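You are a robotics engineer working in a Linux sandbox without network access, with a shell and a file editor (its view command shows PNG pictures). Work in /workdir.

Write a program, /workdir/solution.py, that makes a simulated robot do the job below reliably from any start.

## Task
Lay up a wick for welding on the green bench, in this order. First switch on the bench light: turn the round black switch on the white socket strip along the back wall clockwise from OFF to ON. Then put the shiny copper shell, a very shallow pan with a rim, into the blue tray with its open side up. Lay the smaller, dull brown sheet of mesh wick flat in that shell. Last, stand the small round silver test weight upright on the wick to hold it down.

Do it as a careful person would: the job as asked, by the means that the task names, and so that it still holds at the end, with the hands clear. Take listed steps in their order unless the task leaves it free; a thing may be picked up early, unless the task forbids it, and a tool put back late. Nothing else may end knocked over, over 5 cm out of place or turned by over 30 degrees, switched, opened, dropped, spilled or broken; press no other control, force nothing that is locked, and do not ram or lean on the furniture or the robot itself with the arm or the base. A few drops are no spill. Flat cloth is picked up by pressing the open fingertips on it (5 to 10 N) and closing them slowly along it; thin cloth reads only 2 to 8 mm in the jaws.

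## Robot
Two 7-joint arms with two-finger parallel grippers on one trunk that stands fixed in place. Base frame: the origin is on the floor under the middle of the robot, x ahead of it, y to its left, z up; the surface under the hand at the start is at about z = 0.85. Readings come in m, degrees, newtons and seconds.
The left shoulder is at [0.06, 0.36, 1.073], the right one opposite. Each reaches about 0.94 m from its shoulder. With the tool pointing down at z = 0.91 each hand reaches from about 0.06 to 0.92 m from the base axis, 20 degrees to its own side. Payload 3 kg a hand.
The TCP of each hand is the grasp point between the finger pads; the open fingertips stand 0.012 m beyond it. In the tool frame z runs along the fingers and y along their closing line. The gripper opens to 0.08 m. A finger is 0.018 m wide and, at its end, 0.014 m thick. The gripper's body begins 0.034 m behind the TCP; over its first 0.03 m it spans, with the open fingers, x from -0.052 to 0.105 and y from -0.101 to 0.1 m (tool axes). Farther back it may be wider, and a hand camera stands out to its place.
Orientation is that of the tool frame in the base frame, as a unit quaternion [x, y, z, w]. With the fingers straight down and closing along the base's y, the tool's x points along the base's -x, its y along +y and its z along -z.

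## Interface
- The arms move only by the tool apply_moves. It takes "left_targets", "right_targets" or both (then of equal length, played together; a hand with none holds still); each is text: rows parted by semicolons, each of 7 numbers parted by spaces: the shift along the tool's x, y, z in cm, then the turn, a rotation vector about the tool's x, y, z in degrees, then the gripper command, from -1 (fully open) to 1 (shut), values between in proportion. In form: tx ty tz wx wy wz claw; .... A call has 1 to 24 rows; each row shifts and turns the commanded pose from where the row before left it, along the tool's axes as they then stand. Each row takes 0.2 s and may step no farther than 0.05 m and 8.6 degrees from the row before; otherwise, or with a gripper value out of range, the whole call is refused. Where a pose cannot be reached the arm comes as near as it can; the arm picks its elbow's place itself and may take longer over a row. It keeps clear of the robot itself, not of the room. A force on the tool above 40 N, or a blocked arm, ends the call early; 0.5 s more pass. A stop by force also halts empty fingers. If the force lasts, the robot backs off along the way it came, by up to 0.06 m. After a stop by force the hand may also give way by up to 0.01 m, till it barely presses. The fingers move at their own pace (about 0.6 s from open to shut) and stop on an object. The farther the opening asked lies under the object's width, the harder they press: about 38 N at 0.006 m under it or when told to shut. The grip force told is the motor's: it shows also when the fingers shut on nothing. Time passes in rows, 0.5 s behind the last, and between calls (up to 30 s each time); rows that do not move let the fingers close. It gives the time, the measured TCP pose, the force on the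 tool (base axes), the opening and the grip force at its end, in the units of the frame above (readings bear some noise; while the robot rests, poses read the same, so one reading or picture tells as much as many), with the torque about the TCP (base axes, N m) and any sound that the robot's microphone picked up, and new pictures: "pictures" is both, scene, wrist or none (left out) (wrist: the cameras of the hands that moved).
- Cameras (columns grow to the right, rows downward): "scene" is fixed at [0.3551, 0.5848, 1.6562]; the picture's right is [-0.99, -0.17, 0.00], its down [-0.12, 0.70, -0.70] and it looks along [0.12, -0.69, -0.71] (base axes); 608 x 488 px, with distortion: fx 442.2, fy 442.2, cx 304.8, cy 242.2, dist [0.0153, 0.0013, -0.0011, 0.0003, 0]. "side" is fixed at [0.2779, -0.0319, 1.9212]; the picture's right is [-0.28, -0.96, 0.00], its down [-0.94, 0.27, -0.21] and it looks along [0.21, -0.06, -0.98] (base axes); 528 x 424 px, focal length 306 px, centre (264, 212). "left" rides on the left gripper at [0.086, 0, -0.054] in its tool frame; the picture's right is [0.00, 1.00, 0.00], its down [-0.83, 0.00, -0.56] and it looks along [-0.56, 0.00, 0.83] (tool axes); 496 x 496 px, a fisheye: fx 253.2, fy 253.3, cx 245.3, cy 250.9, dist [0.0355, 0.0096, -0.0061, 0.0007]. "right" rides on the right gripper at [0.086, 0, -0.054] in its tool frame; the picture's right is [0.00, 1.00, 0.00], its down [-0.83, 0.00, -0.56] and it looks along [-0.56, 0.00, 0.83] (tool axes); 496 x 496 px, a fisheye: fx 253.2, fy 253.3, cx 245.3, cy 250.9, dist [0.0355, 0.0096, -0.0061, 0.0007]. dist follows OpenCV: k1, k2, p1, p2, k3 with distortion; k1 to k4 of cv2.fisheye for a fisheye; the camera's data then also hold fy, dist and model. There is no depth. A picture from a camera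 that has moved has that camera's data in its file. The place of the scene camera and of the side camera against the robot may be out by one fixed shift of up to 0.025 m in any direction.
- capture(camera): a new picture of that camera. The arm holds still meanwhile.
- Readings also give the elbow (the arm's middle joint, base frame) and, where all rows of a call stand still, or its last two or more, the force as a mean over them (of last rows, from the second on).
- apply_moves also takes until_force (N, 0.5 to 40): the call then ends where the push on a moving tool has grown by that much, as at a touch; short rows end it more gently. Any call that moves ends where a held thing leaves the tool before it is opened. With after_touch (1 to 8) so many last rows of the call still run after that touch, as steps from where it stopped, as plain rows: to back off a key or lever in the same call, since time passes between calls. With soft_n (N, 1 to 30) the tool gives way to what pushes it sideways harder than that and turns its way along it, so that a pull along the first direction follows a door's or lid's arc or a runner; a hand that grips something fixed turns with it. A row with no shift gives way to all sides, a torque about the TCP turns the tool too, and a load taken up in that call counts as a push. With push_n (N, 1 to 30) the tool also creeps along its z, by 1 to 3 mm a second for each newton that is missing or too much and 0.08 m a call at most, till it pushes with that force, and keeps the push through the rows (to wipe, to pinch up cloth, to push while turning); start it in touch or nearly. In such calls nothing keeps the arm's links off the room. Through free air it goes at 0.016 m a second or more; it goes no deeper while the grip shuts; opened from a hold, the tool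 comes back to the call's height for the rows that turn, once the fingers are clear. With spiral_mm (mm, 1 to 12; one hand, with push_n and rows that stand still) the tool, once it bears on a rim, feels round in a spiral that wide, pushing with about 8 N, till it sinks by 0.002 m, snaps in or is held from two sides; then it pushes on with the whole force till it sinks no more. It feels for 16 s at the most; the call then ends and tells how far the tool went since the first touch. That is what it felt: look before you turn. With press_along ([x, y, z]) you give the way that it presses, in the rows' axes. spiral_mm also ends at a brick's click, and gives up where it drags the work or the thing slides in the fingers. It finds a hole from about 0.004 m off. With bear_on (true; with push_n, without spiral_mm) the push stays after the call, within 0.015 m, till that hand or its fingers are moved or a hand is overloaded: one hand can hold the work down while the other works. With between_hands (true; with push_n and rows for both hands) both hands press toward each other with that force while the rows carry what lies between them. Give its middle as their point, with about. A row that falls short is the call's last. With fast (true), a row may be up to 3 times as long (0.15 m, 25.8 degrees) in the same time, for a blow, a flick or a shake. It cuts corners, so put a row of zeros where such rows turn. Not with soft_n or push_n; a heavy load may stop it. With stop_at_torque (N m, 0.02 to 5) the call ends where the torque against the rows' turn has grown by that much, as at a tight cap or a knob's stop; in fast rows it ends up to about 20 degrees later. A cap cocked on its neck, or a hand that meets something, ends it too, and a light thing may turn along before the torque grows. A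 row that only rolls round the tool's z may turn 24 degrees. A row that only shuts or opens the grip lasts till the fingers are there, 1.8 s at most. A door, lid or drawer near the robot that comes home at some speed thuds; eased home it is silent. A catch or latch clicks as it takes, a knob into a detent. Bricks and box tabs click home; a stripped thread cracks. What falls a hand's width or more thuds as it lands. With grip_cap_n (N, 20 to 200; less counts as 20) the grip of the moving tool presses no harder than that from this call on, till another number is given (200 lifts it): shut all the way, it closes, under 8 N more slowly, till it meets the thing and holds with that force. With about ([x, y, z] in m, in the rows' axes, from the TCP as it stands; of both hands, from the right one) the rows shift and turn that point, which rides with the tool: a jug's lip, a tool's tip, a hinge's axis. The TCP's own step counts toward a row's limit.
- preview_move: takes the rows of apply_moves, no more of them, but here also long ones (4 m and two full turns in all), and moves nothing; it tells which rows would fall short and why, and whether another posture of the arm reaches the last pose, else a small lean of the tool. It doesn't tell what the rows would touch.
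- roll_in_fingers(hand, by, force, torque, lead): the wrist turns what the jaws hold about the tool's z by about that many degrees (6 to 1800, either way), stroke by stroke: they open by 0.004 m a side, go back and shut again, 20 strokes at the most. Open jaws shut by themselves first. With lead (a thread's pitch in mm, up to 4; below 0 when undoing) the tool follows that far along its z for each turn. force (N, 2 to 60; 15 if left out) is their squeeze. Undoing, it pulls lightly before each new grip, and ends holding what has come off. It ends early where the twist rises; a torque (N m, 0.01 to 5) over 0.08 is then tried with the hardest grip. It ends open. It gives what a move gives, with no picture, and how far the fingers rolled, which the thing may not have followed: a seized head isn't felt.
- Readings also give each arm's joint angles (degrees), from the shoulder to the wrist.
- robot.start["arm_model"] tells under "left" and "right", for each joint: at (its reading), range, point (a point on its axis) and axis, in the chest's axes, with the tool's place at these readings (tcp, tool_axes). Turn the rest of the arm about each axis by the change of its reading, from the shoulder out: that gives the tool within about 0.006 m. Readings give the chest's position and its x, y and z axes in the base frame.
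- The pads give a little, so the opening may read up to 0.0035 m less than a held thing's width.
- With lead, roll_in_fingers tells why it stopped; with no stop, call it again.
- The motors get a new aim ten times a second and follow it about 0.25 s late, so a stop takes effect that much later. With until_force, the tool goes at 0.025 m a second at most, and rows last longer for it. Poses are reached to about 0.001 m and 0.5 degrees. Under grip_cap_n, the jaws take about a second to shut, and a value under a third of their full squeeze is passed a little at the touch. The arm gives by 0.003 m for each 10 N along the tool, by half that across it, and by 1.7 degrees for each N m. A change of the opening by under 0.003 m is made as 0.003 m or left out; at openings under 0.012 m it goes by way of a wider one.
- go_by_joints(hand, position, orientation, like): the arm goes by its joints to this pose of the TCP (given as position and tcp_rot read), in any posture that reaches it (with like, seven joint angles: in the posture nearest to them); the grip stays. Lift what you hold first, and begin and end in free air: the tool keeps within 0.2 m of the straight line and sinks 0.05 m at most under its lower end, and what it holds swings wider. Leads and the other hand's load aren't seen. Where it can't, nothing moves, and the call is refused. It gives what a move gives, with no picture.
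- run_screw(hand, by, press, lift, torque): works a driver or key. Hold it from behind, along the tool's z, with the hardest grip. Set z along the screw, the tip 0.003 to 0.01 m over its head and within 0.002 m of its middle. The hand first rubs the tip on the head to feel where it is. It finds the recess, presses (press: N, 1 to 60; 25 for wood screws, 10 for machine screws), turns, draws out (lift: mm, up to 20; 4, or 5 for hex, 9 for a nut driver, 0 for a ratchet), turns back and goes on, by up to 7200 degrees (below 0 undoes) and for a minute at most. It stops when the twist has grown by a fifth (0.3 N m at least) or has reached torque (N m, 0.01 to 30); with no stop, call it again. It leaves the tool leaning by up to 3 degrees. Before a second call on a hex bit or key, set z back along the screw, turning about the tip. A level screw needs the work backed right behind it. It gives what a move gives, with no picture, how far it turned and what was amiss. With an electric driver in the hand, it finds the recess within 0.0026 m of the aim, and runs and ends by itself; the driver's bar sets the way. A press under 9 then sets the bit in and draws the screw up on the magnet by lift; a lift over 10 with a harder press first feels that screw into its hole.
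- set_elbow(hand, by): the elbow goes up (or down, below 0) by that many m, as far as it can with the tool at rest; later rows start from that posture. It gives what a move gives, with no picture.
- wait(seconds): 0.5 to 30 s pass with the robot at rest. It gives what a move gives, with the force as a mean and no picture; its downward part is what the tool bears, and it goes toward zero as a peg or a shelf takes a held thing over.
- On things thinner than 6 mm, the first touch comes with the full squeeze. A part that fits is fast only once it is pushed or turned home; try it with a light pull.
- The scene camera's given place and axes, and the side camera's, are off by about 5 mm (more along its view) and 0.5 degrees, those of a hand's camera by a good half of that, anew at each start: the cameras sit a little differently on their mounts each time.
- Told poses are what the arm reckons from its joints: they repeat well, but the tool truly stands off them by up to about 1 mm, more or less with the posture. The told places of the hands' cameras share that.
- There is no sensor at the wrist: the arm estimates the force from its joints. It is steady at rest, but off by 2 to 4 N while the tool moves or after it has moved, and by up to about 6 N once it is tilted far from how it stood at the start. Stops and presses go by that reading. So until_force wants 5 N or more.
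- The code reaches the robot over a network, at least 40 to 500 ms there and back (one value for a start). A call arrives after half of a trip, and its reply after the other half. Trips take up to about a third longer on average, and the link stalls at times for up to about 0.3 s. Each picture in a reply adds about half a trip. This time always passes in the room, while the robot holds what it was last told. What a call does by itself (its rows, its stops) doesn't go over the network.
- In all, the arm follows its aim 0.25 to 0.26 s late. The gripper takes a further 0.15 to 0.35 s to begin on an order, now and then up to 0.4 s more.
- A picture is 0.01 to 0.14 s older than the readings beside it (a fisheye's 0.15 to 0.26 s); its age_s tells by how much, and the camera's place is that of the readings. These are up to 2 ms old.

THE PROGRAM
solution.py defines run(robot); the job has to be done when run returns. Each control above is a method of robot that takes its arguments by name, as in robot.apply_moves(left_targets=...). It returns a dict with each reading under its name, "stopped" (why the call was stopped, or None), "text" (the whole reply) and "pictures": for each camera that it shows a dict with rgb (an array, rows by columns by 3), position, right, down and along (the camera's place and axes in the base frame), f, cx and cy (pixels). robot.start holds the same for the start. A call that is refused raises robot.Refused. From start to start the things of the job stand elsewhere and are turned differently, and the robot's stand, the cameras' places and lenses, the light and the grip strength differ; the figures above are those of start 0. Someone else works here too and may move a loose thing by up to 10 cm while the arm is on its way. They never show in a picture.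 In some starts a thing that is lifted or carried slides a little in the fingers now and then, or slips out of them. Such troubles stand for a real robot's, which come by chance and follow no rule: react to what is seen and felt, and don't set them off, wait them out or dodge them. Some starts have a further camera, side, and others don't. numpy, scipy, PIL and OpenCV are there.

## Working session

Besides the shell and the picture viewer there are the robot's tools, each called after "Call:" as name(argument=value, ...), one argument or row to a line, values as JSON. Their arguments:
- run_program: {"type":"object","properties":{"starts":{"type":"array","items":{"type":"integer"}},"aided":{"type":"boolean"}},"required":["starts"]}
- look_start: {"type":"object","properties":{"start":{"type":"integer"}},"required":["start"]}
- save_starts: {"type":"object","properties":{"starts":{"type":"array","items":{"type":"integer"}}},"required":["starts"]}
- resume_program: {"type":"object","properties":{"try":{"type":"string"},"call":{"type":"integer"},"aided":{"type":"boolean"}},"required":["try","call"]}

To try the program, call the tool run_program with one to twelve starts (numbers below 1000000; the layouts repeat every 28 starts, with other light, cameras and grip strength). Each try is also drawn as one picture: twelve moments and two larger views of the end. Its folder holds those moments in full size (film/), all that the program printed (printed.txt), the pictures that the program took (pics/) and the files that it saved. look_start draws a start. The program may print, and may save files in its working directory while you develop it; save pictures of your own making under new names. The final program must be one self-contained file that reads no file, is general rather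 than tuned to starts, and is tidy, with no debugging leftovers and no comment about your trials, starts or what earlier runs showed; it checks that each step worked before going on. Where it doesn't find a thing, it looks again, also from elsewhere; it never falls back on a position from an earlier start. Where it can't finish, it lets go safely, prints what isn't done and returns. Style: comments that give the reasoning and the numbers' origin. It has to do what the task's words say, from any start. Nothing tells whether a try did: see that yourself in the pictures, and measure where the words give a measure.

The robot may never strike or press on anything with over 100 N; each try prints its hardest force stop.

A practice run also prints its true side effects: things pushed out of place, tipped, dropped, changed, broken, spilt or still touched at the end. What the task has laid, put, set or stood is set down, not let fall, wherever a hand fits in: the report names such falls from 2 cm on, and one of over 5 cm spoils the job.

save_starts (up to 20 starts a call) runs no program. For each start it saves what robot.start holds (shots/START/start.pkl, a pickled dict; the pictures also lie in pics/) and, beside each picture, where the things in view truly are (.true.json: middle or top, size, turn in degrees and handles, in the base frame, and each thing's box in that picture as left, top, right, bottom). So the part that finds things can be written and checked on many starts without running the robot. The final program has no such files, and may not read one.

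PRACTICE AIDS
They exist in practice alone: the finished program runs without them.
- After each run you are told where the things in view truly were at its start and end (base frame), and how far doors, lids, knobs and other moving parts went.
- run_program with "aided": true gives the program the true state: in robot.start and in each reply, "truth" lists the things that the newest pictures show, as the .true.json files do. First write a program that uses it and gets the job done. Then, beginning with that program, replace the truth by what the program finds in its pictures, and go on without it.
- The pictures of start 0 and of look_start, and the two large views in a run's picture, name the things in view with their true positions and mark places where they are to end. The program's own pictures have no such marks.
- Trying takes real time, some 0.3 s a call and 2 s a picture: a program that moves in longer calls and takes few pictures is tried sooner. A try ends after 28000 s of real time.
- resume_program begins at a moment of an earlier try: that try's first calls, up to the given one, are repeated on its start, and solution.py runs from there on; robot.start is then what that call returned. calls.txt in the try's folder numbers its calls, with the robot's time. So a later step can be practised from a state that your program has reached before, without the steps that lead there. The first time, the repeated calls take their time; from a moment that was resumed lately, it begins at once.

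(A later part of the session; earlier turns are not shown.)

```bash
cd /workdir; cat src/d_things.py src/e_arm.py
```

```text
# ---------------------------------------------------------------------------------------------- the things, seen

@dataclass(frozen=True, eq=False)
class Thing:
    """A loose thing as a box. `place` is the middle of its underside, `yaw` the heading of its long side."""
    name: str
    colour: str
    length: float
    width: float
    height: float
    brim: float = 0.0  # height of the edge that makes its outline
    corner: float = 0.0  # radius of its upright edges
    place: np.ndarray = None
    yaw: float = 0.0

    @property
    def axes(self):
        return turn("z", self.yaw)

    @property
    def toppled(self):
        return self.name == "weight" and self.length > self.height

    @property
    def span(self):
        """Its size along y; for a held thing, that is from jaw to jaw."""
        return abs(self.axes[1, :2]) @ [self.length, self.width]

    def outside(self, points):
        """How far points lie outside its footprint; negative inside."""
        beyond = np.abs((points - self.place) @ self.axes[:, :2]) - [self.length / 2, self.width / 2] + self.corner
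        return np.linalg.norm(np.maximum(beyond, 0), axis=-1) + np.minimum(beyond.max(axis=-1), 0) - self.corner

    def distance(self, points):
        """How far points lie beside or above it; negative inside."""
        beside, above = self.outside(points), points[..., 2] - self.place[2] - self.height
        return np.hypot(np.maximum(beside, 0), np.maximum(above, 0)) + np.minimum(np.maximum(beside, above), 0)

    def outline(self):
        """Points round its underside."""
        along = np.linspace(-1, 1, 9)
        ring = [(a, b, 0) for end in (-1, 1) for t in along for a, b in ((end, t), (t, end))]
        return self.place + (np.array(ring) * [self.length / 2, self.width / 2, 0]) @ self.axes.T


# Shell and wick both range from dark brown to white glare with the light, so their sizes tell them apart.
SHELL = Thing("shell", "copper", 0.090, 0.070, 0.0035, brim=0.0013)
WICK = Thing("wick", "copper", 0.076, 0.056, 0.0013, brim=0.0013)
TRAY = Thing("tray", "blue", 0.220, 0.160, 0.028, brim=0.025)
WEIGHT = Thing("weight", "grey", 0.029, 0.029, 0.044, corner=0.0145)
TOPPLED = Thing("weight", "grey", 0.044, 0.029, 0.029)  # the weight on its side, heading from foot to knob
TRAY_FLOOR = BENCH + 0.004
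TRAY_WALL = 0.006
SHELL_RIM = 0.003
PILLAR_PITCH = np.array([0.0145, 0.0176])  # of the 5 by 3 pillars in the shell, which the wick rests on
# The weight's body, neck and knob: height from, height to, radius.
WEIGHT_PARTS = [(0, 0.030, 0.0145), (0.028, 0.040, 0.004), (0.038, 0.044, 0.0102)]
WEIGHT_DISCS = [(0.044, 0.0102), (0.027, 0.0145)]  # height and radius of the knob's top and the body's shoulder


def box_corners(low, high):
    return np.array(list(itertools.product(*zip(low, high))))


class BenchView(View):
    """A view of the bench, with a map for each colour: 1 where it is, 0 where not, NaN where the hand hides it."""

    def __init__(self, picture, arm):
        super().__init__(picture, arm.mount_error)
        if arm.tints is None:  # the camera's first view of the bench, from high up, gives its colour cast
            tints, middle = self.tints(), plan_grid((0.3, -0.3), (0.55, 0.2), 0.005, BENCH)
            arm.tints = [np.nanmedian(part, axis=(0, 1)) for part in (tints[GRIPPER_BODY], self.sample(tints, middle))]
        grey, mat = arm.tints
        self.shade = np.log(self.rgb.mean(axis=2) + 8)
        self.red, blue = np.moveaxis(self.tints() - grey, 2, 0)
        self.green = grey[0] - mat[0]  # about 0.33; copper lies about 0.45 to the other side of grey
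        white = self.rgb[..., :2].min(axis=2) > 240  # glare on either metal
        tintless = np.minimum(2 + 2.5 * self.red / self.green, 2.5 - 8 * np.maximum(self.red, blue))
        # Each map passes 0.5 about halfway between the tint of its thing and that of the ground around it.
        maps = {"copper": np.maximum(0.5 + (self.red - 0.03) / 0.3, white),
                "blue": 0.5 + (blue - 0.22) / 0.25,
                "grey": np.maximum(tintless, white)}
        hidden = self.hidden_by(arm)
        self.maps = {name: np.where(hidden, np.nan, np.clip(m, 0, 1)).astype(np.float32) for name, m in maps.items()}

    def hidden_by(self, arm):
        """The pixels taken up by the fingers, the gripper's body and the black outside the lens's circle."""
        hidden = np.ones(self.rgb.shape[:2], np.uint8)
        cv2.circle(hidden, np.round(self.centre).astype(int).tolist(), 272, 0, -1)
        gap = arm.width / 2
        parts = [box_corners([-0.010, gap - 0.001, -0.012], [0.011, gap + 0.016, 0.013]),
                 np.vstack([box_corners([-0.011, gap + 0.004, -0.012], [0.012, gap + 0.018, -0.008]),
                            box_corners([-0.011, gap + 0.010, -0.036], [0.015, gap + 0.040, -0.026])])]
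        for part, mirror in itertools.product(parts, ([1, 1, 1], [1, -1, 1])):
            pixels = self.project(arm.position + (part * mirror) @ arm.axes.T)
            cv2.fillConvexPoly(hidden, cv2.convexHull(np.round(pixels).astype(np.int32)), 1)
        across = np.linspace(-0.2, 0.2, 41)
        edge = self.project(arm.position + np.outer(across, arm.axes[:, 1]) + arm.axes @ [0.026, 0, -0.035])
        cv2.fillPoly(hidden, [np.round([*edge, (700, 700), (-200, 700)]).astype(np.int32)], 1)
        return hidden > 0

    def shows(self, thing):
        """Whether the whole top of a thing is in view."""
        return not np.isnan(self.sample(self.maps["grey"], thing.outline()[None] + thing.height * UP)).any()

    def hide(self, thing):
        """Counts what a thing covers as hidden."""
        corners = self.project(np.vstack([thing.outline(), thing.outline() + thing.height * UP]))
        cover = cv2.fillConvexPoly(np.zeros(self.rgb.shape[:2], np.uint8), cv2.convexHull(corners.astype(np.int32)), 1)
        for values in self.maps.values():
            values[cv2.dilate(cover, disc(5)) > 0] = np.nan


def plan_grid(low, high, step, height):
    x, y = np.meshgrid(np.arange(low[0], high[0], step), np.arange(low[1], high[1], step))
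    return np.stack([x, y, np.full_like(x, height)], axis=-1)


def band(depth, inner, outer):
    """Template that answers 1 to a colour that fills `inner` inside an outline and none of `outer` outside it."""
    inside, outside = (-inner[1] < depth) & (depth < -inner[0]), (outer[0] < depth) & (depth < outer[1])
    return (inside / inside.sum() - outside / outside.sum()).astype(np.float32)


def search_outline(view, kind, low, high, foot, allowed):
    """The pose between the corners `low` and `high` that fits a flat box best, with its score of up to 1."""
    step = 0.002 if kind.length < 0.1 else 0.004
    reach = np.hypot(kind.length, kind.width) / 2 + 5 * step
    grid = plan_grid(np.subtract(low, reach), np.add(high, reach), step, foot + 0.7 * kind.brim)
    seen = np.nan_to_num(view.sample(view.maps[kind.colour], grid), nan=0.5)
    span = np.arange(-int(reach / step), int(reach / step) + 1) * step
    x, y = np.meshgrid(span, span)
    barred = ~allowed(grid)
    best, best_score = None, -np.inf
    for yaw in range(0, 180, 5):
        cos, sin = np.cos(np.radians(yaw)), np.sin(np.radians(yaw))
        depth = np.maximum(abs(x * cos + y * sin) - kind.length / 2, abs(y * cos - x * sin) - kind.width / 2) / step
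        score = cv2.filter2D(seen, -1, band(depth, (0.5, 3), (1, 3.5)), borderType=cv2.BORDER_REPLICATE) - barred
        cell = np.unravel_index(score.argmax(), score.shape)
        if score[cell] > best_score:
            best, best_score = replace(kind, place=np.append(grid[cell][:2], foot), yaw=float(yaw)), score[cell]
    return best, best_score


def fit_outline(view, guess, slack):
    """Fits a flat box to its colour's edges, which may be `slack` off. Gives it and the share of each side seen.

    The sides come in the order +x, -x, +y, -y of the box.
    """
    half = np.array([guess.length, guess.width, 0]) / 2
    normals = np.repeat([[1.0, 0, 0], [-1, 0, 0], [0, 1, 0], [0, -1, 0]], 20, axis=0)
    tangents = np.cross(UP, normals)
    spots = normals * half + tangents * (half - 0.008) * np.tile(np.linspace(-1, 1, 20), 4)[:, None]  # not the corners
    pixel = 1000 * apart(guess.place, view.origin) / view.focal[0]  # its size there, in mm
    # How firmly x, y, z (mm) and yaw are held to the guess. The height may give a little, since from close by
    # the box's size tells its distance better than the camera's told place does.
    stiffness = np.array([0.05, 0.05, 3 * pixel, 0.05])

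    def posed(change):
        return replace(guess, place=guess.place + change[:3] / 1000, yaw=guess.yaw + change[3])

    thing, change = guess, np.zeros(4)
    for reach in (slack, slack / 2, slack / 3):
        outward = normals @ thing.axes.T
        # A wall that faces the camera ends the outline at its foot, any other at its top.
        faces_camera = np.sum((view.origin - thing.place - spots @ thing.axes.T) * outward, axis=1) > 0
        rim = spots + np.outer(~faces_camera, UP * thing.brim)
        offsets = np.linspace(-reach, reach, 41)
        probes = (thing.place + rim @ thing.axes.T)[:, None] + offsets[:, None] * outward[:, None]
        level = view.sample(view.maps[thing.colour], probes) - 0.5
        falls = (level[:, :-1] > 0) & (level[:, 1:] <= 0)
        found = np.flatnonzero(falls.any(axis=1))
        if len(found) < 12:
            return guess, np.zeros(4)
        index = np.where(falls, np.abs(offsets[:-1]), np.inf).argmin(axis=1)[found]
        share = level[found, index] / (level[found, index] - level[found, index + 1])
        sights = probes[found, index] + share[:, None] * (probes[found, index + 1] - probes[found, index]) - view.origin

        def misses(change):  # between each line of sight and its side; the colours bleed out by half a pixel
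            trial = posed(change)
            across = np.cross(sights, tangents[found] @ trial.axes.T)
            gaps = np.sum((trial.place + rim[found] @ trial.axes.T - view.origin) * across, axis=1)
            return 1000 * gaps / np.linalg.norm(across, axis=1) + pixel / 2

        def costs(change):  # a miss of over half a pixel counts less and less, as it may be some other edge
            return np.append(np.arcsinh(2 * misses(change) / pixel) * pixel / 2, stiffness * change)

        change = least_squares(costs, change).x
        thing = posed(change)
    agree = found[np.abs(misses(change)) < 0.5 + 1.2 * pixel]
    return posed(change * [1, 1, 0, 1]), np.bincount(agree // 20, minlength=4) / 20


def shows_pillars(view, shell):
    """Whether the shell lies bare and open side up: the pillars' places are then 3 to 7 times as rough as the rest."""
    spots = plan_grid((-0.036, -0.026), (0.036, 0.026), 0.0005, shell.height)
    shade = view.sample(view.shade, shell.place + spots @ shell.axes.T)
    rough = np.abs(cv2.GaussianBlur(shade, (0, 0), 1.6) - cv2.GaussianBlur(shade, (0, 0), 3.2))
    to_pillar = np.linalg.norm(wrap(spots[..., :2], PILLAR_PITCH), axis=-1)
    return np.median(rough[to_pillar < 0.002]) > 2 * np.median(rough[to_pillar > 0.006])


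def search_on_shell(view, shell):
    """The likeliest pose of the wick on or against the shell, and the share of it that sticks out.

    Both have one colour. So the wick is where faint straight edges run round a smooth field, which takes in
    whatever copper there is outside the shell.
    """
    step, half, margin = 0.0005, 280, 100
    span = np.arange(-half, half + 1) * step
    grid = shell.place + np.dstack(np.meshgrid(span, span)) @ shell.axes[:, :2].T + (SHELL.height + WICK.height) * UP
    copper = view.sample(view.maps["copper"], grid)
    layers = np.dstack([cv2.medianBlur(np.nan_to_num(view.sample(view.shade, grid)), 5),  # without the mesh's holes
                        np.nan_to_num(2 * copper - 1) * (shell.outside(grid) > 0.0015),
                        cv2.dilate(np.isnan(copper).astype(np.float32), disc(4))])
    size, best = [round(WICK.width / step), round(WICK.length / step)], (-np.inf,)
    for yaw in range(-90, 90, 2):
        turned = cv2.warpAffine(layers, cv2.getRotationMatrix2D((half, half), yaw, 1), layers.shape[:2])
        shade, excess, hidden = cv2.split(turned)
        excess, sides = cv2.blur(excess, size[::-1]), []
        for axis in (0, 1):
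            slope = ndimage.gaussian_filter1d(shade, 1.2, axis, order=1)
            slope = np.abs(ndimage.uniform_filter1d(slope, 15, 1 - axis))
            edge = np.where(hidden > 0, 0.2, slope / (slope + 0.025))  # a faint edge counts almost like a strong one
            edge = ndimage.uniform_filter1d(edge, size[1 - axis] - 6, 1 - axis)
            field = ndimage.uniform_filter1d(edge, 9, axis)  # taken 2 to 6 mm inside the edge
            sides += [np.roll(edge, way * size[axis] // 2, axis) - np.roll(field, way * (size[axis] // 2 - 8), axis)
                      for way in (-1, 1)]
        score = (2 * excess + np.mean(sides, axis=0) + 0.5 * np.min(sides, axis=0))[margin:-margin, margin:-margin]
        row, column = np.add(np.unravel_index(score.argmax(), score.shape), margin)
        best = max(best, (score.max(), shell.yaw + yaw, span[column], span[row], excess[row, column]))
    _, yaw, x, y, excess = best
    return replace(WICK, place=shell.place + turn("z", yaw) @ [x, y, 0], yaw=yaw), excess


def steel(view, grid, on_mat):
    """Where a level grid of 1 mm shows steel in front of the mat.

    The floor and the welder are grey too. So is glare on the mat, and steel must stand out from the 7 cm around.
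    """
    behind = view.origin + (grid - view.origin) * (BENCH - view.origin[2]) / (grid[..., 2:] - view.origin[2])
    odd = 0
    for layer in (view.red / view.green / 0.6, view.shade / 0.45, view.maps["grey"]):  # 1 is a plain difference
        values = np.nan_to_num(view.sample(layer.astype(np.float32), grid))
        coded = np.clip(60 + 14 * values, 0, 255).astype(np.uint8)  # so wide a median takes bytes only
        odd = np.hypot(odd, (coded.astype(np.float32) - cv2.medianBlur(coded, 71)) / 14)
    return np.nan_to_num(view.sample(view.maps["grey"], grid) * np.minimum(odd, 1), nan=0.2) * on_mat(behind)


def search_upright(view, low, high, foot, allowed, on_mat):
    """The likeliest place of the upright weight, with its score of up to 1.

    Its sides mirror whatever it stands on. Only the top of its knob and its shoulder look grey.
    """
    distance, score = np.hypot(*np.mgrid[-22:23, -22:23]), 0  # in mm
    for (height, radius), inner, outer, share in zip(WEIGHT_DISCS, (11, 4), ((5.5, 10), (0.5, 4.5)), (0.6, 0.4)):
        grid = plan_grid(np.subtract(low, 0.03), np.add(high, 0.03), 0.001, foot + height)
        template = band(distance - 1000 * radius, (0.5, inner), outer)
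        score += share * cv2.filter2D(steel(view, grid, on_mat), -1, template)
    score -= ~allowed(grid)
    cell = np.unravel_index(score.argmax(), score.shape)
    return replace(WEIGHT, place=np.append(grid[cell][:2], foot)), score[cell]


def outside_toppled(offsets, yaw):
    """How far points lie outside the toppled weight's outline, in mm; `offsets` are taken from its middle."""
    along, across, _ = np.moveaxis(offsets @ turn("z", yaw) + [TOPPLED.length / 2, 0, 0], -1, 0)
    return 1000 * np.min([np.max([start - along, along - end, abs(across) - radius], axis=0)
                          for start, end, radius in WEIGHT_PARTS], axis=0)


def search_weight(view, low, high, foot, allowed, on_mat):
    """The likeliest pose of the weight, upright or toppled, with its score of up to 1."""
    upright, score = search_upright(view, low, high, foot, allowed, on_mat)  # this answers to a toppled one too
    grid = plan_grid(upright.place - 0.065, upright.place + 0.065, 0.001, foot + TOPPLED.height / 2)
    seen, offsets, fits = steel(view, grid, on_mat), plan_grid((-0.034, -0.034), (0.0345, 0.0345), 0.001, 0), []
    for yaw in range(0, 360, 6):
        fit = cv2.matchTemplate(seen, band(outside_toppled(offsets, yaw), (0.5, 8), (0.5, 6)), cv2.TM_CCORR)
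        fits.append((fit.max(), yaw, *np.add(np.unravel_index(fit.argmax(), fit.shape), 34)))
    fit, yaw, row, column = max(fits)
    toppled = replace(TOPPLED, place=np.append(grid[row, column, :2], foot), yaw=float(yaw))
    # Seen at a slant, the two discs of the upright weight make much the same shape. So what decides is whether
    # there is steel where only the toppled one would have it.
    sights = (grid - view.origin) / np.linalg.norm(grid - view.origin, axis=-1, keepdims=True)
    telling = outside_toppled(grid - toppled.place, yaw) < -1
    for height, radius in WEIGHT_DISCS:
        telling &= np.linalg.norm(np.cross(sights, upright.place + height * UP - view.origin), axis=-1) > radius + 0.001
    lies = fit > max(0.55, score - 0.1) and seen[telling].sum() > 0.7 * telling.sum() + 10
    return (toppled, fit) if lies else (upright, score)


# ---------------------------------------------------------------------------------------------- the arms

def straight(start, axes, end, end_axes, step):
    """Rows that lead the TCP along a straight line, by `step` a row and within the limit of 8.6 degrees."""
    shift = np.asarray(end) - start
    spin = Rotation.from_matrix(axes.T @ end_axes).as_rotvec(degrees=True)
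    count = int(max(np.linalg.norm(shift) / step, np.linalg.norm(spin) / 8)) + 1
    frames = axes @ Rotation.from_rotvec(np.outer(np.arange(count) / count, spin), degrees=True).as_matrix()
    return [[*shift @ frame / count, *spin / count] for frame in frames]


def raised(pose, by):
    return pose + [0, 0, by, 0]


class Arm:
    """One arm with its gripper and wrist camera. A `pose` is x, y, z and yaw of the TCP, with the fingers down."""

    def __init__(self, robot, side):
        self.robot, self.side = robot, side
        self.sign = 1 if side == "right" else -1  # the left arm's joints count as the mirror image
        self.shoulder = np.array(robot.start["chest position"]) + [0.06, -0.36 * self.sign, 0]
        self.opening, self.load = OPEN, None  # the opening asked for, and the thing in the jaws
        self.mount_error, self.pad_pictures = np.zeros(3), []
        self.tints = None
        self.read(robot.start)
        self.calibrate(robot.start["pictures"][side])

    def read(self, reply):
        self.position = np.array(reply[self.side + "_position"])
        self.axes = Rotation.from_quat(reply[self.side + "_tcp_rot"]).as_matrix()
        self.width, self.squeeze = reply[self.side + "_gripper_width"], reply[self.side + "_gripper_force"]
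        return reply

    def call(self, control, **arguments):
        try:
            return self.read(control(**arguments))
        except self.robot.Refused as refusal:
            raise Trouble(f"a move of the {self.side} arm was refused: {refusal}") from None

    def calibrate(self, picture):
        """The camera sits up to 8 mm off its told place. The first pictures with open jaws tell how.

        They are averaged, so that the pads stand out even if one has something black behind it.
        """
        if self.width > OPEN - 0.0005 and len(self.pad_pictures) < 10:
            view = View(picture)
            self.pad_pictures.append(view.lightness())
            self.mount_error = view.find_mount_error(np.mean(self.pad_pictures, axis=0))

    def picture(self):
        """A picture after a still row: pictures are 0.2 s old, and the arm must have been at rest by then."""
        picture = self.play([[0] * 6], pictures="wrist")["pictures"][self.side]
        self.calibrate(picture)
        return picture

    def view(self):
        picture = self.picture()
        return View(picture, self.mount_error)

    def bench_view(self):
        return BenchView(self.picture(), self)

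    def bearing(self, place):
        return np.degrees(np.arctan2(place[1] - self.shoulder[1], place[0] - self.shoulder[0]))

    def reach(self, place):
        return np.hypot(place[0] - self.shoulder[0], place[1] - self.shoulder[1])

    def unwind(self, yaw, place):
        """Of the equal headings of the downward hand, the one in the middle turn of the last joint's range."""
        middle = self.bearing(place) + 45 * self.sign
        return middle + wrap(yaw - middle)

    def can_take(self, pose):
        twist = self.sign * (pose[3] - self.bearing(pose))  # the last joint gives it from -119 to 209
        return 0.17 < self.reach(pose) < 0.75 and -108 < twist < 198  # farther out, the hand can't stay upright

    def strain(self, place, yaw):
        """How awkward a downward pose is, from 0 to about 1; infinite where the arm can't take it."""
        yaw, reach = self.unwind(yaw, place), self.reach(place)
        if not all(self.can_take([*place[:3], yaw + spare]) for spare in (-5, 5)):
            return np.inf
        # Close to the shoulder the elbow is folded to its end, and the force estimate gets poor.
        return abs(yaw - self.bearing(place)) / 300 + ((reach - 0.47) / 0.4) ** 2 + 15 * max(0.37 - reach, 0)

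    @property
    def yaw(self):
        return self.unwind(np.degrees(np.arctan2(-self.axes[0, 1], self.axes[1, 1])), self.position)

    @property
    def pose(self):
        return np.append(self.position, self.yaw)

    def play(self, rows, **options):
        """Plays rows of shift (m) and turn (degrees), 24 to a call, until they end or a call is stopped."""
        claw = 1 - 2 * self.opening / OPEN
        lines = [" ".join(f"{value:.4f}" for value in (*np.multiply(row[:3], 100), *row[3:], claw)) for row in rows]
        for first in range(0, len(lines), 24):
            options[self.side + "_targets"] = "; ".join(lines[first:first + 24])
            reply = self.call(self.robot.apply_moves, **options)
            if reply["stopped"]:
                break
        if self.load and (not self.holds(self.load) or "left the tool" in str(reply["stopped"])):
            name, self.load = self.load.name, None
            raise Trouble(f"the {name} slipped out of the fingers")
        return reply

    def glide(self, position, axes=None, step=0.03, **options):
        rows = straight(self.position, self.axes, position, self.axes if axes is None else axes, step)
        return self.play(rows, **options)

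    def jump(self, position, axes, like):
        """Goes through free air by the joints, ending in the posture nearest to `like`."""
        reply = self.call(self.robot.go_by_joints, hand=self.side, position=list(map(float, position)),
                          orientation=Rotation.from_matrix(axes).as_quat().tolist(), like=list(map(float, like)))
        if reply["stopped"]:
            raise Trouble(f"the {self.side} arm was stopped: {reply['stopped']}")

    def hover(self, place, yaw, height=1.12):
        """Comes over a place, fingers down and elbow up, high above the welder's box."""
        bearing = self.sign * self.bearing(place)
        like = [bearing, -20, 0, 130, 0, 70, bearing - self.sign * self.unwind(yaw, place)]
        self.jump([place[0], place[1], height], stance(yaw), like)

    def rise(self):
        """Lifts the hand to where a move by the joints, which may sink by 5 cm, still clears the welder's box."""
        if self.position[2] < 1.07:
            self.glide([*self.position[:2], 1.10])

    def park(self):
        self.hover(self.shoulder + [0.25, -0.18 * self.sign, 0], -20 * self.sign, 1.22)

    def follow(self, legs, **options):
        """Goes through (pose, step) pairs in one run. Tells whether it was stopped."""
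        rows, last, axes = [], self.pose, self.axes
        for pose, step in legs:
            if apart(pose[:3], last[:3]) > 1e-6:
                rows += straight(last[:3], axes, pose[:3], stance(pose[3]), step)
            else:  # rows that only roll may be longer; a leg of no length is a short rest
                count = int(abs(pose[3] - last[3]) / 20) + 1
                rows += [[0, 0, 0, 0, 0, (last[3] - pose[3]) / count]] * count
            last, axes = pose, stance(pose[3])
        return self.play(rows, **options)["stopped"]

    def go(self, pose, step=0.03, **options):
        """Glides to a pose and makes sure that it got there."""
        pose = np.append(pose[:3], self.yaw + wrap(pose[3] - self.yaw))
        if apart(self.position, pose[:3]) < 0.001 and abs(self.yaw - pose[3]) < 0.6:  # as near as it gets
            return
        for _ in range(2):
            stopped = self.follow([(pose, step)], **options)
            if not stopped and apart(self.position, pose[:3]) < 0.003:
                return
        raise Trouble(f"the {self.side} hand didn't get where it was sent: {stopped}")

    def at_height(self, height):
        """The pose straight above or below the hand."""
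        return raised(self.pose, height - self.position[2])

    def touch_down(self, pose):
        """Lowers the hand till something bears it, gently for the last 4 mm. Gives how far above `pose` that was."""
        pose = np.append(pose[:3], self.yaw + wrap(pose[3] - self.yaw))
        for _ in range(3):  # a stop that comes early may be the force estimate's noise
            height = self.position[2] - pose[2]
            legs = [(raised(pose, height), 0.005), (raised(pose, 0.004), 0.005)] if height > 0.006 else []
            stopped = self.follow([*legs, (raised(pose, -0.004), 0.0007)], until_force=5)
            left = self.position[2] - pose[2]
            if not stopped or left < 0.0015 or height - left < 0.002:
                break
        return left

    def level_tips(self):
        """Touches down anew till both fingertips rest on the ground.

        A slant of 0.2 degrees lets the higher one ride over a thin plate's edge. Pressing is no cure, since the
        pads then catch on the mat as they close.
        """
        pose = self.pose
        for _ in range(10):
            if abs(np.degrees(self.axes[2, 1])) < 0.1:
                return
            self.follow([(raised(pose, 0.005), 0.005)])
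            self.touch_down(pose)
            self.play([[0] * 6])

    def open(self, width=OPEN):
        self.opening, self.load = min(width, OPEN), None
        self.play([[0] * 6])

    def shut(self, width, force):
        """Squeezes something of that width. On nothing, the jaws end plainly narrower."""
        self.opening = max(width - 0.012, 0)
        self.play([[0] * 6], grip_cap_n=force)

    def holds(self, load):
        return self.squeeze > 5 and -0.004 < self.width - load.span < 0.002  # the pads give by up to 3.5 mm
```

```bash
cd /workdir; cat src/g_bench.py
```

```text
# ---------------------------------------------------------------------------------------------- the bench

# The spot welder is a fixture of the bench, so it is located from the light switch. Its parts as boxes:
# name, x from, x to, y from, y to (all from the switch's foot), height above the bench.
WELDER = [("box", -0.381, -0.138, -0.311, -0.089, 0.157), ("power knob", -0.410, -0.380, -0.220, -0.180, 0.080),
          ("feet", -0.381, -0.138, -0.335, -0.062, 0.005), ("base plate", -0.390, -0.140, -0.520, -0.340, 0.050),
          ("head", -0.340, -0.140, -0.500, -0.380, 0.280), ("lever", -0.290, -0.230, -0.510, -0.460, 0.450)]
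# The mat, also from the switch: its front and left edge, and as far to the right and back as the hands work.
MAT_LOW, MAT_HIGH = np.array([-0.704, -0.60]), np.array([-0.22, 0.314])
ROOMY = 0.012  # more room than this is worth no detour
CARRY = BENCH + TRAY.height + 0.012  # a load's underside just clears the tray's rim, so that a slip is a short fall


def hand_points(width, load=None):
    """Points on the underside of the gripper and its load, in tool axes, with the jaws at `width`."""
    profile = np.array([(0, TIP), (0.014, TIP), (0.016, -0.008), (0.040, -0.032)])  # outwards and up along a finger
    profile = np.vstack([np.linspace(a, b, 6) for a, b in zip(profile, profile[1:])])
    fingers = [(x, side * (width / 2 + out), z) for x in (-0.010, 0.010) for side in (-1, 1) for out, z in profile]
    body = [(x, y, -0.034) for x in np.linspace(-0.03, 0.03, 5) for y in np.linspace(-0.101, 0.101, 15)]
    camera = [(x, y, -0.034) for x in (-0.052, 0.045, 0.06, 0.075, 0.09, 0.105) for y in (-0.02, 0, 0.02)]
    return np.array([*fingers, *body, *camera, *(load.outline() @ stance(0) if load else [])])


class Bench:
    """What stands where on the bench, as last seen."""

    def __init__(self, switch):
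        self.low, self.high = switch[:2] + MAT_LOW, switch[:2] + MAT_HIGH
        self.welder = [Thing(name, "", x1 - x0, y1 - y0, height,
                             place=np.array([switch[0] + (x0 + x1) / 2, switch[1] + (y0 + y1) / 2, BENCH]))
                       for name, x0, x1, y0, y1, height in WELDER]
        self.things = {}

    def on_mat(self, points, from_welder=0.012):
        inside = np.all((self.low < points[..., :2]) & (points[..., :2] < self.high), axis=-1)
        return inside & np.all([part.outside(points) > from_welder for part in self.welder], axis=0)

    def obstacles(self, *ignored):
        """Everything but the named things, with the tray as its four walls."""
        found = self.welder + [thing for name, thing in self.things.items() if name not in (*ignored, "tray")]
        tray = self.things["tray"]
        for side in (-1, 1):
            to_end, to_side, _ = (tray.axes * side * (np.array([tray.length, tray.width, 0]) - TRAY_WALL) / 2).T
            found += [replace(tray, length=TRAY_WALL, place=tray.place + to_end),
                      replace(tray, width=TRAY_WALL, place=tray.place + to_side)]
        return found

    def room(self, poses, points, *ignored):
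        """The room that tool points have in each of these poses."""
        poses = np.atleast_2d(poses)
        cloud = poses[:, None, :3] + points @ (turn("z", poses[:, 3]) @ stance(0)).transpose(0, 2, 1)
        # The welder is known to a few millimetres only, and its knob must not be brushed.
        return np.min([thing.distance(cloud).min(axis=1) - 0.005 * (thing in self.welder)
                       for thing in self.obstacles(*ignored)], axis=0)

    def ground(self, thing):
        """The height of what a thing would lie on at its place."""
        tray, shell = self.things.get("tray"), self.things.get("shell")
        if tray is None or thing.name == "tray" or tray.outside(thing.place) > 0:
            return BENCH
        if shell is None or thing.name == "shell" or shell.outside(thing.place) > 0:
            return TRAY_FLOOR
        return TRAY_FLOOR + SHELL.height + WICK.height * (thing.name == "weight")

    def note(self, thing):
        """Takes down a thing's new pose. The shell takes the wick along, once that lies in it."""
        shell, wick = self.things.get("shell"), self.things.get("wick")
        laden = thing.name == "shell" and shell and wick and self.in_place(WICK)
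        self.things[thing.name] = replace(thing, place=np.append(thing.place[:2], self.ground(thing)))
        if laden:
            turned = wrap(thing.yaw - shell.yaw, 180)
            place = thing.place + turn("z", turned) @ (wick.place - shell.place)
            self.note(replace(wick, place=place, yaw=wick.yaw + turned))

    def in_place(self, kind):
        """Whether a thing, as last seen, is where the job wants it."""
        bases = {SHELL: ("tray", TRAY_WALL), WICK: ("shell", SHELL_RIM + 0.0005), WEIGHT: ("wick", 0.005)}
        thing, (below, margin) = self.things[kind.name], bases[kind]
        return self.things[below].outside(thing.outline()).max() < -margin and not thing.toppled

    def leans(self, thing):
        """Whether a plate reaches over one of the tray's walls."""
        depth = self.things["tray"].outside(thing.outline())
        return depth.min() < 0 and depth.max() > -TRAY_WALL

    def find(self, view, kind, near=None, foot=BENCH):
        """Searches a view for a thing. Gives it, or None, and its score.

        The search covers the whole mat, or 12 cm round `near`: more than anyone moves a thing.
        """
        def search(low, high, foot):
            if kind is WEIGHT:
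                return search_weight(view, low, high, foot, lambda points: self.on_mat(points, 0.028), self.on_mat)
            return search_outline(view, kind, low, high, foot, self.on_mat)

        thing, score = search(self.low, self.high, foot) if near is None else search(near - 0.12, near + 0.12, foot)
        if self.ground(thing) != foot:
            thing, score = search(thing.place - 0.02, thing.place + 0.02, self.ground(thing))
        if kind is WEIGHT:  # a weak find from afar gets a closer look
            return (thing if score > (0.4 if near is None else 0.5) else None), score
        thing, sides = fit_outline(view, thing, 0.018 if kind is TRAY else 0.006)
        # A wick's outline fits two sides of the shell, so a true find needs a third.
        return (thing if score > 0.68 and np.sort(sides)[1] > 0.3 else None), score

    def update(self, view, kind):
        """Looks for a known thing about where it was. Tells whether it was seen."""
        place = self.things[kind.name].place
        thing, _ = self.find(view, kind, place, place[2])
        if thing:
            self.note(thing)
        return thing is not None

    def confirm(self, view, kind):
        """Measures a thing anew where only part of it may show well. Tells whether it is still there."""
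        known, slack = self.things[kind.name], 0.012 if kind is TRAY else 0.006
        if kind is WEIGHT:
            def near(points):
                return apart(points[..., :2], known.place[:2]) < slack

            thing, score = search_weight(view, known.place, known.place, known.place[2], near, self.on_mat)
            seen = score > 0.3
        else:
            thing, sides = fit_outline(view, known, slack)
            seen = sides[:2].max() > 0.25 and sides[2:].max() > 0.1 and apart(thing.place, known.place) < slack
        if seen and not (known.toppled or thing.toppled):  # its outline is good only from straight above
            self.note(thing)
        return seen

    def update_on_shell(self, view):
        """Looks for the wick on the shell, from close by. Tells whether it is there."""
        shell = self.things["shell"]
        if apart(view.origin, shell.place) > 0.21 or not view.shows(shell):  # a pixel there is 0.8 mm
            return False
        view.hide(self.things["weight"])
        wick, excess = search_on_shell(view, shell)
        seen = excess > 0.04 or not shows_pillars(view, shell)
        if seen:
            self.note(wick)
        return seen

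    def update_leaning(self, view, kind):
        """Looks for a plate that has come to lie on the tray's wall, where its outline fits only roughly."""
        tray, other = self.things["tray"], self.things["wick" if kind is SHELL else "shell"]
        thing, score = search_outline(view, kind, tray.place - 0.17, tray.place + 0.17, BENCH + TRAY.height / 2,
                                      lambda points: (abs(tray.outside(points)) < 0.05) & (other.outside(points) > 0))
        seen = score > 0.4 and self.leans(thing)
        if seen:
            self.note(thing)
        return seen

    def spot(self, view, kind):
        """Looks for a thing that has been handled, and so may lie anyhow. Tells whether it was seen."""
        return (self.update(view, kind) or kind is WICK and self.update_on_shell(view)
                or kind is not WEIGHT and self.update_leaning(view, kind))

    def route(self, arm, start, end, load):
        """Level poses that take a load from `start` to `end`: clear of everything, and over as little as may be."""
        stops = [start[:3], end[:3], *plan_grid(self.low + 0.03, self.high, 0.05, start[2]).reshape(-1, 3)]
        stops.sort(key=lambda stop: apart(stop, start[:3]) + apart(stop, end[:3]))
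        points, below, ways = hand_points(load.span, load), self.obstacles(load.name, "shell"), []
        for stop in stops:  # the hand turns at the stop
            corners = np.array([start, [*stop, start[3]], [*stop, end[3]], end])
            if not all(arm.can_take(corner) for corner in corners[1:3]):
                continue
            poses = np.vstack([np.linspace(a, b, 2 + int(np.linalg.norm((b - a) / [0.016, 0.016, 1, 8])))
                               for a, b in zip(corners, corners[1:])])
            room = self.room(poses, points, load.name)
            over = sum(np.sum(thing.outside(poses[:, :3]) < load.length / 2) for thing in below)
            if room.min() > 0.002:  # what slips over the tray's wall is the hardest to get back
                ways.append((len(poses) + 3 * over + 1000 * np.maximum(ROOMY - room, 0).sum(), corners))
            if len(ways) == 25:
                break
        if not ways:
            raise Trouble("no clear way across the bench")
        return min(ways, key=lambda way: way[0])[1]
```

```bash
cd /workdir; sed -n 1,270p src/h_job.py
```

```text
# ---------------------------------------------------------------------------------------------- the job

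SLIDING_JAWS = 0.016  # tips this far apart both fit on the wick, and can still turn it
SQUEEZE = {"shell": 20, "wick": 20, "weight": 40}  # N; the thin parts get the lightest grip there is
GRIP_HEIGHT = {"shell": TIP, "wick": TIP, "weight": 0.020}  # the TCP above the thing's underside
KINDS = {kind.name: kind for kind in (TRAY, SHELL, WICK, WEIGHT)}
LOOKING = BENCH + 0.085  # the TCP's height for a close look, with the fingertips well above the weight
# A toppled weight is gripped with the hand at the first pitch and let go at the second; each leaves the gripper's
# body 1 cm over the mat. It is then 20 degrees from upright, half of what it rights itself from.
RIGHTING_PITCHES = (68, 138)
# Where the left hand looks over the bench from: x, y, z, yaw. The right hand takes the mirror image.
LOOKOUTS = [(0.38, 0.20, 1.12, 0), (0.29, 0.17, 1.08, 0), (0.33, 0.33, 1.10, 25), (0.47, 0.17, 1.10, -15),
            (0.40, 0.27, 1.22, 50)]
SURE = 0.65  # a glint scores less than this, but so may the weight when it is seen at a slant
ATTEMPTS = 45  # three moves do the job; the rest is for things that slip or are moved


def jaws(span):
    """The opening that a thing this wide is approached with: 7 mm of play on each side, twice the cameras' error."""
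    return min(span + 0.014, OPEN)


def as_held(thing, pose):
    """A thing as the load of a hand in this pose. The jaws will centre and square it."""
    along = (thing.place - pose[:3]) @ turn("z", pose[3])[:, 0]
    place = np.array([along, 0, -GRIP_HEIGHT[thing.name]])
    return replace(thing, place=place, yaw=90 * round((thing.yaw - pose[3]) / 90))


def righting_points():
    """What hand and wrist sweep through while they stand the weight up, in the axes of the level hand."""
    wrist = list(itertools.product((-0.1, 0, 0.1), (-0.12, 0, 0.12), (-0.16, -0.26)))
    points = np.vstack([hand_points(jaws(TOPPLED.width)), wrist])
    return np.vstack([points @ stance(0, pitch).T @ stance(0) for pitch in np.linspace(*RIGHTING_PITCHES, 3)])


class Job:
    """Stacks the things. A `load` is a held thing, with its place and heading in the axes of the level hand.

    Choices go by a `price`, counted like metres of lost room: room round the hand comes first, comfort second.
    """

    def __init__(self, arms, bench):
        self.arms, self.bench = arms, bench
        self.arm, self.step = arms[0], SHELL  # the arm at work, and the thing whose turn it is
        self.aside = []  # places and headings for the weight while it can't go on the wick
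        self.weight_home = None  # where the weight stood at first
        self.tried = []  # arm and heading of each try since the last that worked, so that others get their turn
        self.open_side_up = False  # whether the inside of the shell has been seen

    # -- getting there

    def other(self, arm):
        return self.arms[arm is self.arms[0]]

    def tries(self, arm, pose):
        return sum(arm is other and abs(wrap(pose[3] - yaw)) < 30 for other, yaw in self.tried)

    def strain(self, arm, pose):
        return arm.strain(pose, pose[3]) + 0.4 * self.tries(arm, pose)

    def travel(self, arm, pose, width):
        """Brings the empty hand to a pose: straight if that is near and clear, else from above.

        A large turn goes by way of above too, since that gives the arm a fresh posture.
        """
        self.arm, pose = arm, np.append(pose[:3], arm.unwind(pose[3], pose))
        way = np.linspace(arm.pose, pose, 12)
        near = arm.position[2] < 1.05 and apart(arm.position, pose[:3]) < 0.2 and abs(arm.yaw - pose[3]) < 35
        if not (near and all(map(arm.can_take, way)) and self.bench.room(way, hand_points(OPEN)).min() > 0.005):
            for each in self.arms:
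                each.rise()
            self.other(arm).park()
            arm.hover(pose, pose[3])
        arm.opening = width
        arm.go(pose)

    def stand_back(self, pose, points, *ignored):
        """The pose up to 6 cm behind this one from which the camera looks straight down past the fingers."""
        for back in (0.06, 0.045, 0.03, 0.015, 0):
            behind = pose - np.append(back * stance(pose[3])[:, 0], 0)
            room = self.bench.room(np.linspace(pose, behind, 4), points, *ignored).min()
            if room > 0.008 and self.arm.strain(behind, pose[3]) < np.inf:
                break
        return behind

    def faces_floor(self, place, yaw):
        """Whether a hand of this heading would see the weight's top against the floor. It shows up to 7 cm ahead."""
        return not self.bench.on_mat(place - 0.07 * stance(yaw)[:, 0], from_welder=-np.inf)

    def look_at(self, place, height):
        """A view from right above a place, with as little moving as may be. None if there is no room for the hand."""
        points, ways = hand_points(OPEN), []
        for arm, turned, back in itertools.product(self.arms, range(-180, 180, 15), (0.06, 0.03, 0)):
            yaw = arm.yaw + turned
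            pose = np.array([*(place - back * stance(yaw)[:, 0])[:2], height, yaw])
            if self.bench.room(pose, points)[0] > 0.008:
                price = 0.3 * self.strain(arm, pose) + (arm is not self.arm) + abs(turned) / 180 - 10 * back
                ways.append((price + self.faces_floor(place, yaw), arm, pose))
        price, arm, pose = min(ways, key=lambda way: way[0], default=(np.inf,) * 3)
        if price == np.inf:
            return None
        try:
            self.travel(arm, pose, OPEN)
        except Trouble as trouble:
            print("On the way to a close look:", trouble)
            return None
        return arm.bench_view()

    def survey(self, kinds):
        """Finds these things anew from high up, looking from more places for as long as one is missing or in doubt."""
        bench, scores = self.bench, dict.fromkeys(kinds, 0)
        for x, y, height, yaw in LOOKOUTS:
            views = []
            for arm in self.arms:
                arm.rise()
            for arm in sorted(self.arms, key=lambda arm: -arm.sign * arm.position[1]):  # the one in the way first
                arm.opening = OPEN
                arm.hover([x, -arm.sign * y], arm.sign * yaw, height)
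                views.append(arm.bench_view())
            for kind in [kind for kind in kinds if scores[kind] < SURE]:
                for thing, score in sorted((bench.find(view, kind) for view in views), key=lambda find: -find[1]):
                    if thing and max(score, scores[kind]) < SURE:
                        close = "tray" in bench.things and self.look_at(thing.place, LOOKING + 0.085)
                        thing, score = bench.find(close, kind, thing.place, thing.place[2]) if close else (None, 0)
                    if thing and score > scores[kind]:
                        scores[kind] = score
                        bench.note(thing)
                handled = kind in (SHELL, WICK) and kind.name in bench.things
                if handled and not scores[kind] and any(bench.spot(view, kind) for view in views):
                    scores[kind] = SURE
            if min(scores.values()) >= SURE:
                break
        if not all(scores.values()):
            raise Trouble("not found: " + ", ".join(kind.name for kind in kinds if not scores[kind]))

    # -- taking

    def goes_on_stack(self, thing):
        return thing.name == self.step.name and not thing.toppled

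    def goals(self, thing):
        """Places and headings for a thing, each with a price."""
        tray, shell = self.bench.things["tray"], self.bench.things["shell"]
        if thing.name == "shell":  # square to the tray, near its middle
            return [(tray.place + tray.axes @ [x, y, TRAY_FLOOR - BENCH], tray.yaw + yaw, 0.05 * np.hypot(x, y))
                    for x in (0, -0.02, 0.02, -0.04, 0.04) for y in (0, -0.012, 0.012) for yaw in range(0, 360, 90)]
        if thing.name == "wick":
            return [(shell.place + shell.height * UP, shell.yaw + yaw, 0) for yaw in (0, 180)]
        if thing.toppled:
            return self.aside
        place = shell.place + (shell.height + WICK.height) * UP if self.goes_on_stack(thing) else self.weight_home
        return [(place, shell.yaw + yaw, 0) for yaw in range(0, 360, 15)]

    def room_to_grip(self, thing, pose):
        """The room that the gripper has round a thing, both open and shut."""
        span = as_held(thing, pose).span
        return self.bench.room(pose, np.vstack([hand_points(span), hand_points(jaws(span))]), thing.name)[0]

    def best_grip(self, thing):
        """The best way to grip a thing, as the room round the gripper, the arm and the pose."""
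        if thing.toppled:  # across it, or end to end
            turns, shifts = range(0, 360, 90), (0, -0.005, 0.005)
        elif thing.name == "weight":
            turns, shifts = range(0, 360, 15), [0]
        else:  # across the short side; off the middle if something is in the way
            turns, shifts = (0, 180), (0, -0.01, 0.01, -0.02, 0.02)
        goals = [(place, heading) for place, heading, price in self.goals(thing) if price == 0]
        ways = []
        for turned, shift in itertools.product(turns, shifts):
            yaw = thing.yaw + turned
            pose = np.append(thing.place + shift * stance(yaw)[:, 0] + GRIP_HEIGHT[thing.name] * UP, yaw)
            room = min(self.room_to_grip(thing, pose), ROOMY)
            blind = thing.name == "weight" and self.faces_floor(thing.place, yaw)
            for arm in self.arms:
                ends = [(place, arm.unwind(heading + turned, place)) for place, heading in goals]
                onward = min(arm.strain(place, end) + abs(end - arm.unwind(yaw, pose)) / 300 for place, end in ends)
                strain = self.strain(arm, pose) + onward
                ways.append((0.002 * strain + 0.004 * blind + 0.15 * abs(shift) - room, room, arm, pose))
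        price, *way = min(ways, key=lambda way: way[0])
        return way if price < np.inf else (-np.inf, None, None)

    def approach(self, kind, arm, pose):
        """Brings the open jaws round a thing. They come down in stages, and it is measured anew at each."""
        bench, thing = self.bench, self.bench.things[kind.name]
        self.tried.append((arm, pose[3]))
        self.travel(arm, raised(pose, 0.10), jaws(as_held(thing, pose).span))
        for height in (0.04, 0) if kind is WEIGHT else (0.04, 0.008, 0):  # from lower down, its top is seen edge-on
            view, first = arm.bench_view(), height == 0.04
            for other in (TRAY, WEIGHT) if first else ():
                known = bench.things[other.name]
                if other is not kind and view.shows(known) and known.outside(arm.position) < 0.15:
                    bench.update(view, other)
            look = bench.confirm if kind is WEIGHT and (thing.toppled or not first) else bench.update
            seen, before, thing = look(view, kind), thing, bench.things[kind.name]
            turned = wrap(thing.yaw - before.yaw, 180)
            pose = np.append(thing.place + turn("z", turned) @ (pose[:3] - before.place), pose[3] + turned)
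            if (not seen or thing.toppled != before.toppled or abs(turned) > 6 or self.room_to_grip(thing, pose) < 0
                    or apart(thing.place, before.place) > (0.015 if first else 0.007)):
                raise Trouble(f"the {kind.name} isn't where it was seen")
            arm.go(raised(pose, arm.position[2] - pose[2]))
            if first:
                arm.go(raised(pose, height))
            elif height or kind is WEIGHT:
                arm.go(raised(pose, height), step=0.01, until_force=8)
        if kind is not WEIGHT:  # thin things are gripped with the tips on the ground
            if abs(arm.touch_down(pose)) > 0.0025:
                raise Trouble(f"the fingertips didn't reach the ground beside the {kind.name}")
            if not bench.update(arm.bench_view(), kind) or apart(bench.things[kind.name].place, thing.place) > 0.003:
                raise Trouble(f"the {kind.name} isn't between the fingers")
            arm.level_tips()

    def grip(self, load):
        arm = self.arm
        arm.shut(load.span, SQUEEZE[load.name])
        if not arm.holds(load):
            arm.opening = arm.width  # the tips may stand on it, so they are lifted before they part
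            arm.glide(arm.position + 0.006 * UP)
            arm.open(jaws(load.span))
            raise Trouble(f"the jaws didn't close on the {load.name}")
        arm.load = load

    # -- carrying and setting down

    def in_room(self, load):
        """A load as it stands in the room."""
        arm = self.arm
        return replace(load, place=arm.position + turn("z", arm.yaw) @ load.place, yaw=arm.yaw + load.yaw)

    def view_past(self, load):
        """A view of what lies under the load."""
        view = self.arm.bench_view()
        view.hide(self.in_room(load))
        return view

    def setting_pose(self, load):
        """The pose in which the load stands where it belongs."""
        arm, points, ways = self.arm, hand_points(jaws(load.span), load), []
        for place, heading, price in self.goals(load):
            yaw = heading - load.yaw
            position = place - turn("z", yaw) @ load.place
            pose = np.append(position, arm.unwind(yaw, position))
            room = self.bench.room(pose, points, "shell", "wick", load.name)[0]
            # The hand comes to this place twice more, so it is worth some way to keep far from the welder.
            welder = min(min(part.outside(position) for part in self.bench.welder[:2]), 0.15)
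            price += 0.002 * arm.strain(position, yaw) + 0.00003 * abs(pose[3] - arm.yaw) - 0.1 * welder
            if room > 0.002 and price < np.inf:
                ways.append((price - min(room, ROOMY) - 0.004 * self.is_over(pose), pose))
        if not ways:
            raise Trouble(f"there is no room to set the {load.name} down")
        return min(ways, key=lambda way: way[0])[1]

    def is_over(self, pose):
        return apart(pose[:2], self.arm.position[:2]) < 0.008 and abs(pose[3] - self.arm.yaw) < 5

    def way_over(self, load, pose):
        """The legs that lift the load and carry it, level and round whatever is in the way, to over a pose."""
        start = self.arm.at_height(CARRY - load.place[2])
        corners = self.bench.route(self.arm, start, raised(pose, start[2] - pose[2]), load)
        return [(start, 0.015), *((corner, 0.04) for corner in corners)]

    def carry(self, legs):
        stopped = self.arm.follow(legs)
        if stopped:
            raise Trouble(f"the {self.arm.side} hand was stopped on its way: {stopped}")

    def aim(self, load):
        """Measures what the load goes on, and follows it if it has been moved. Gives the setting pose."""
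        arm, bench = self.arm, self.bench
        below = TRAY if load.name == "shell" else SHELL
```

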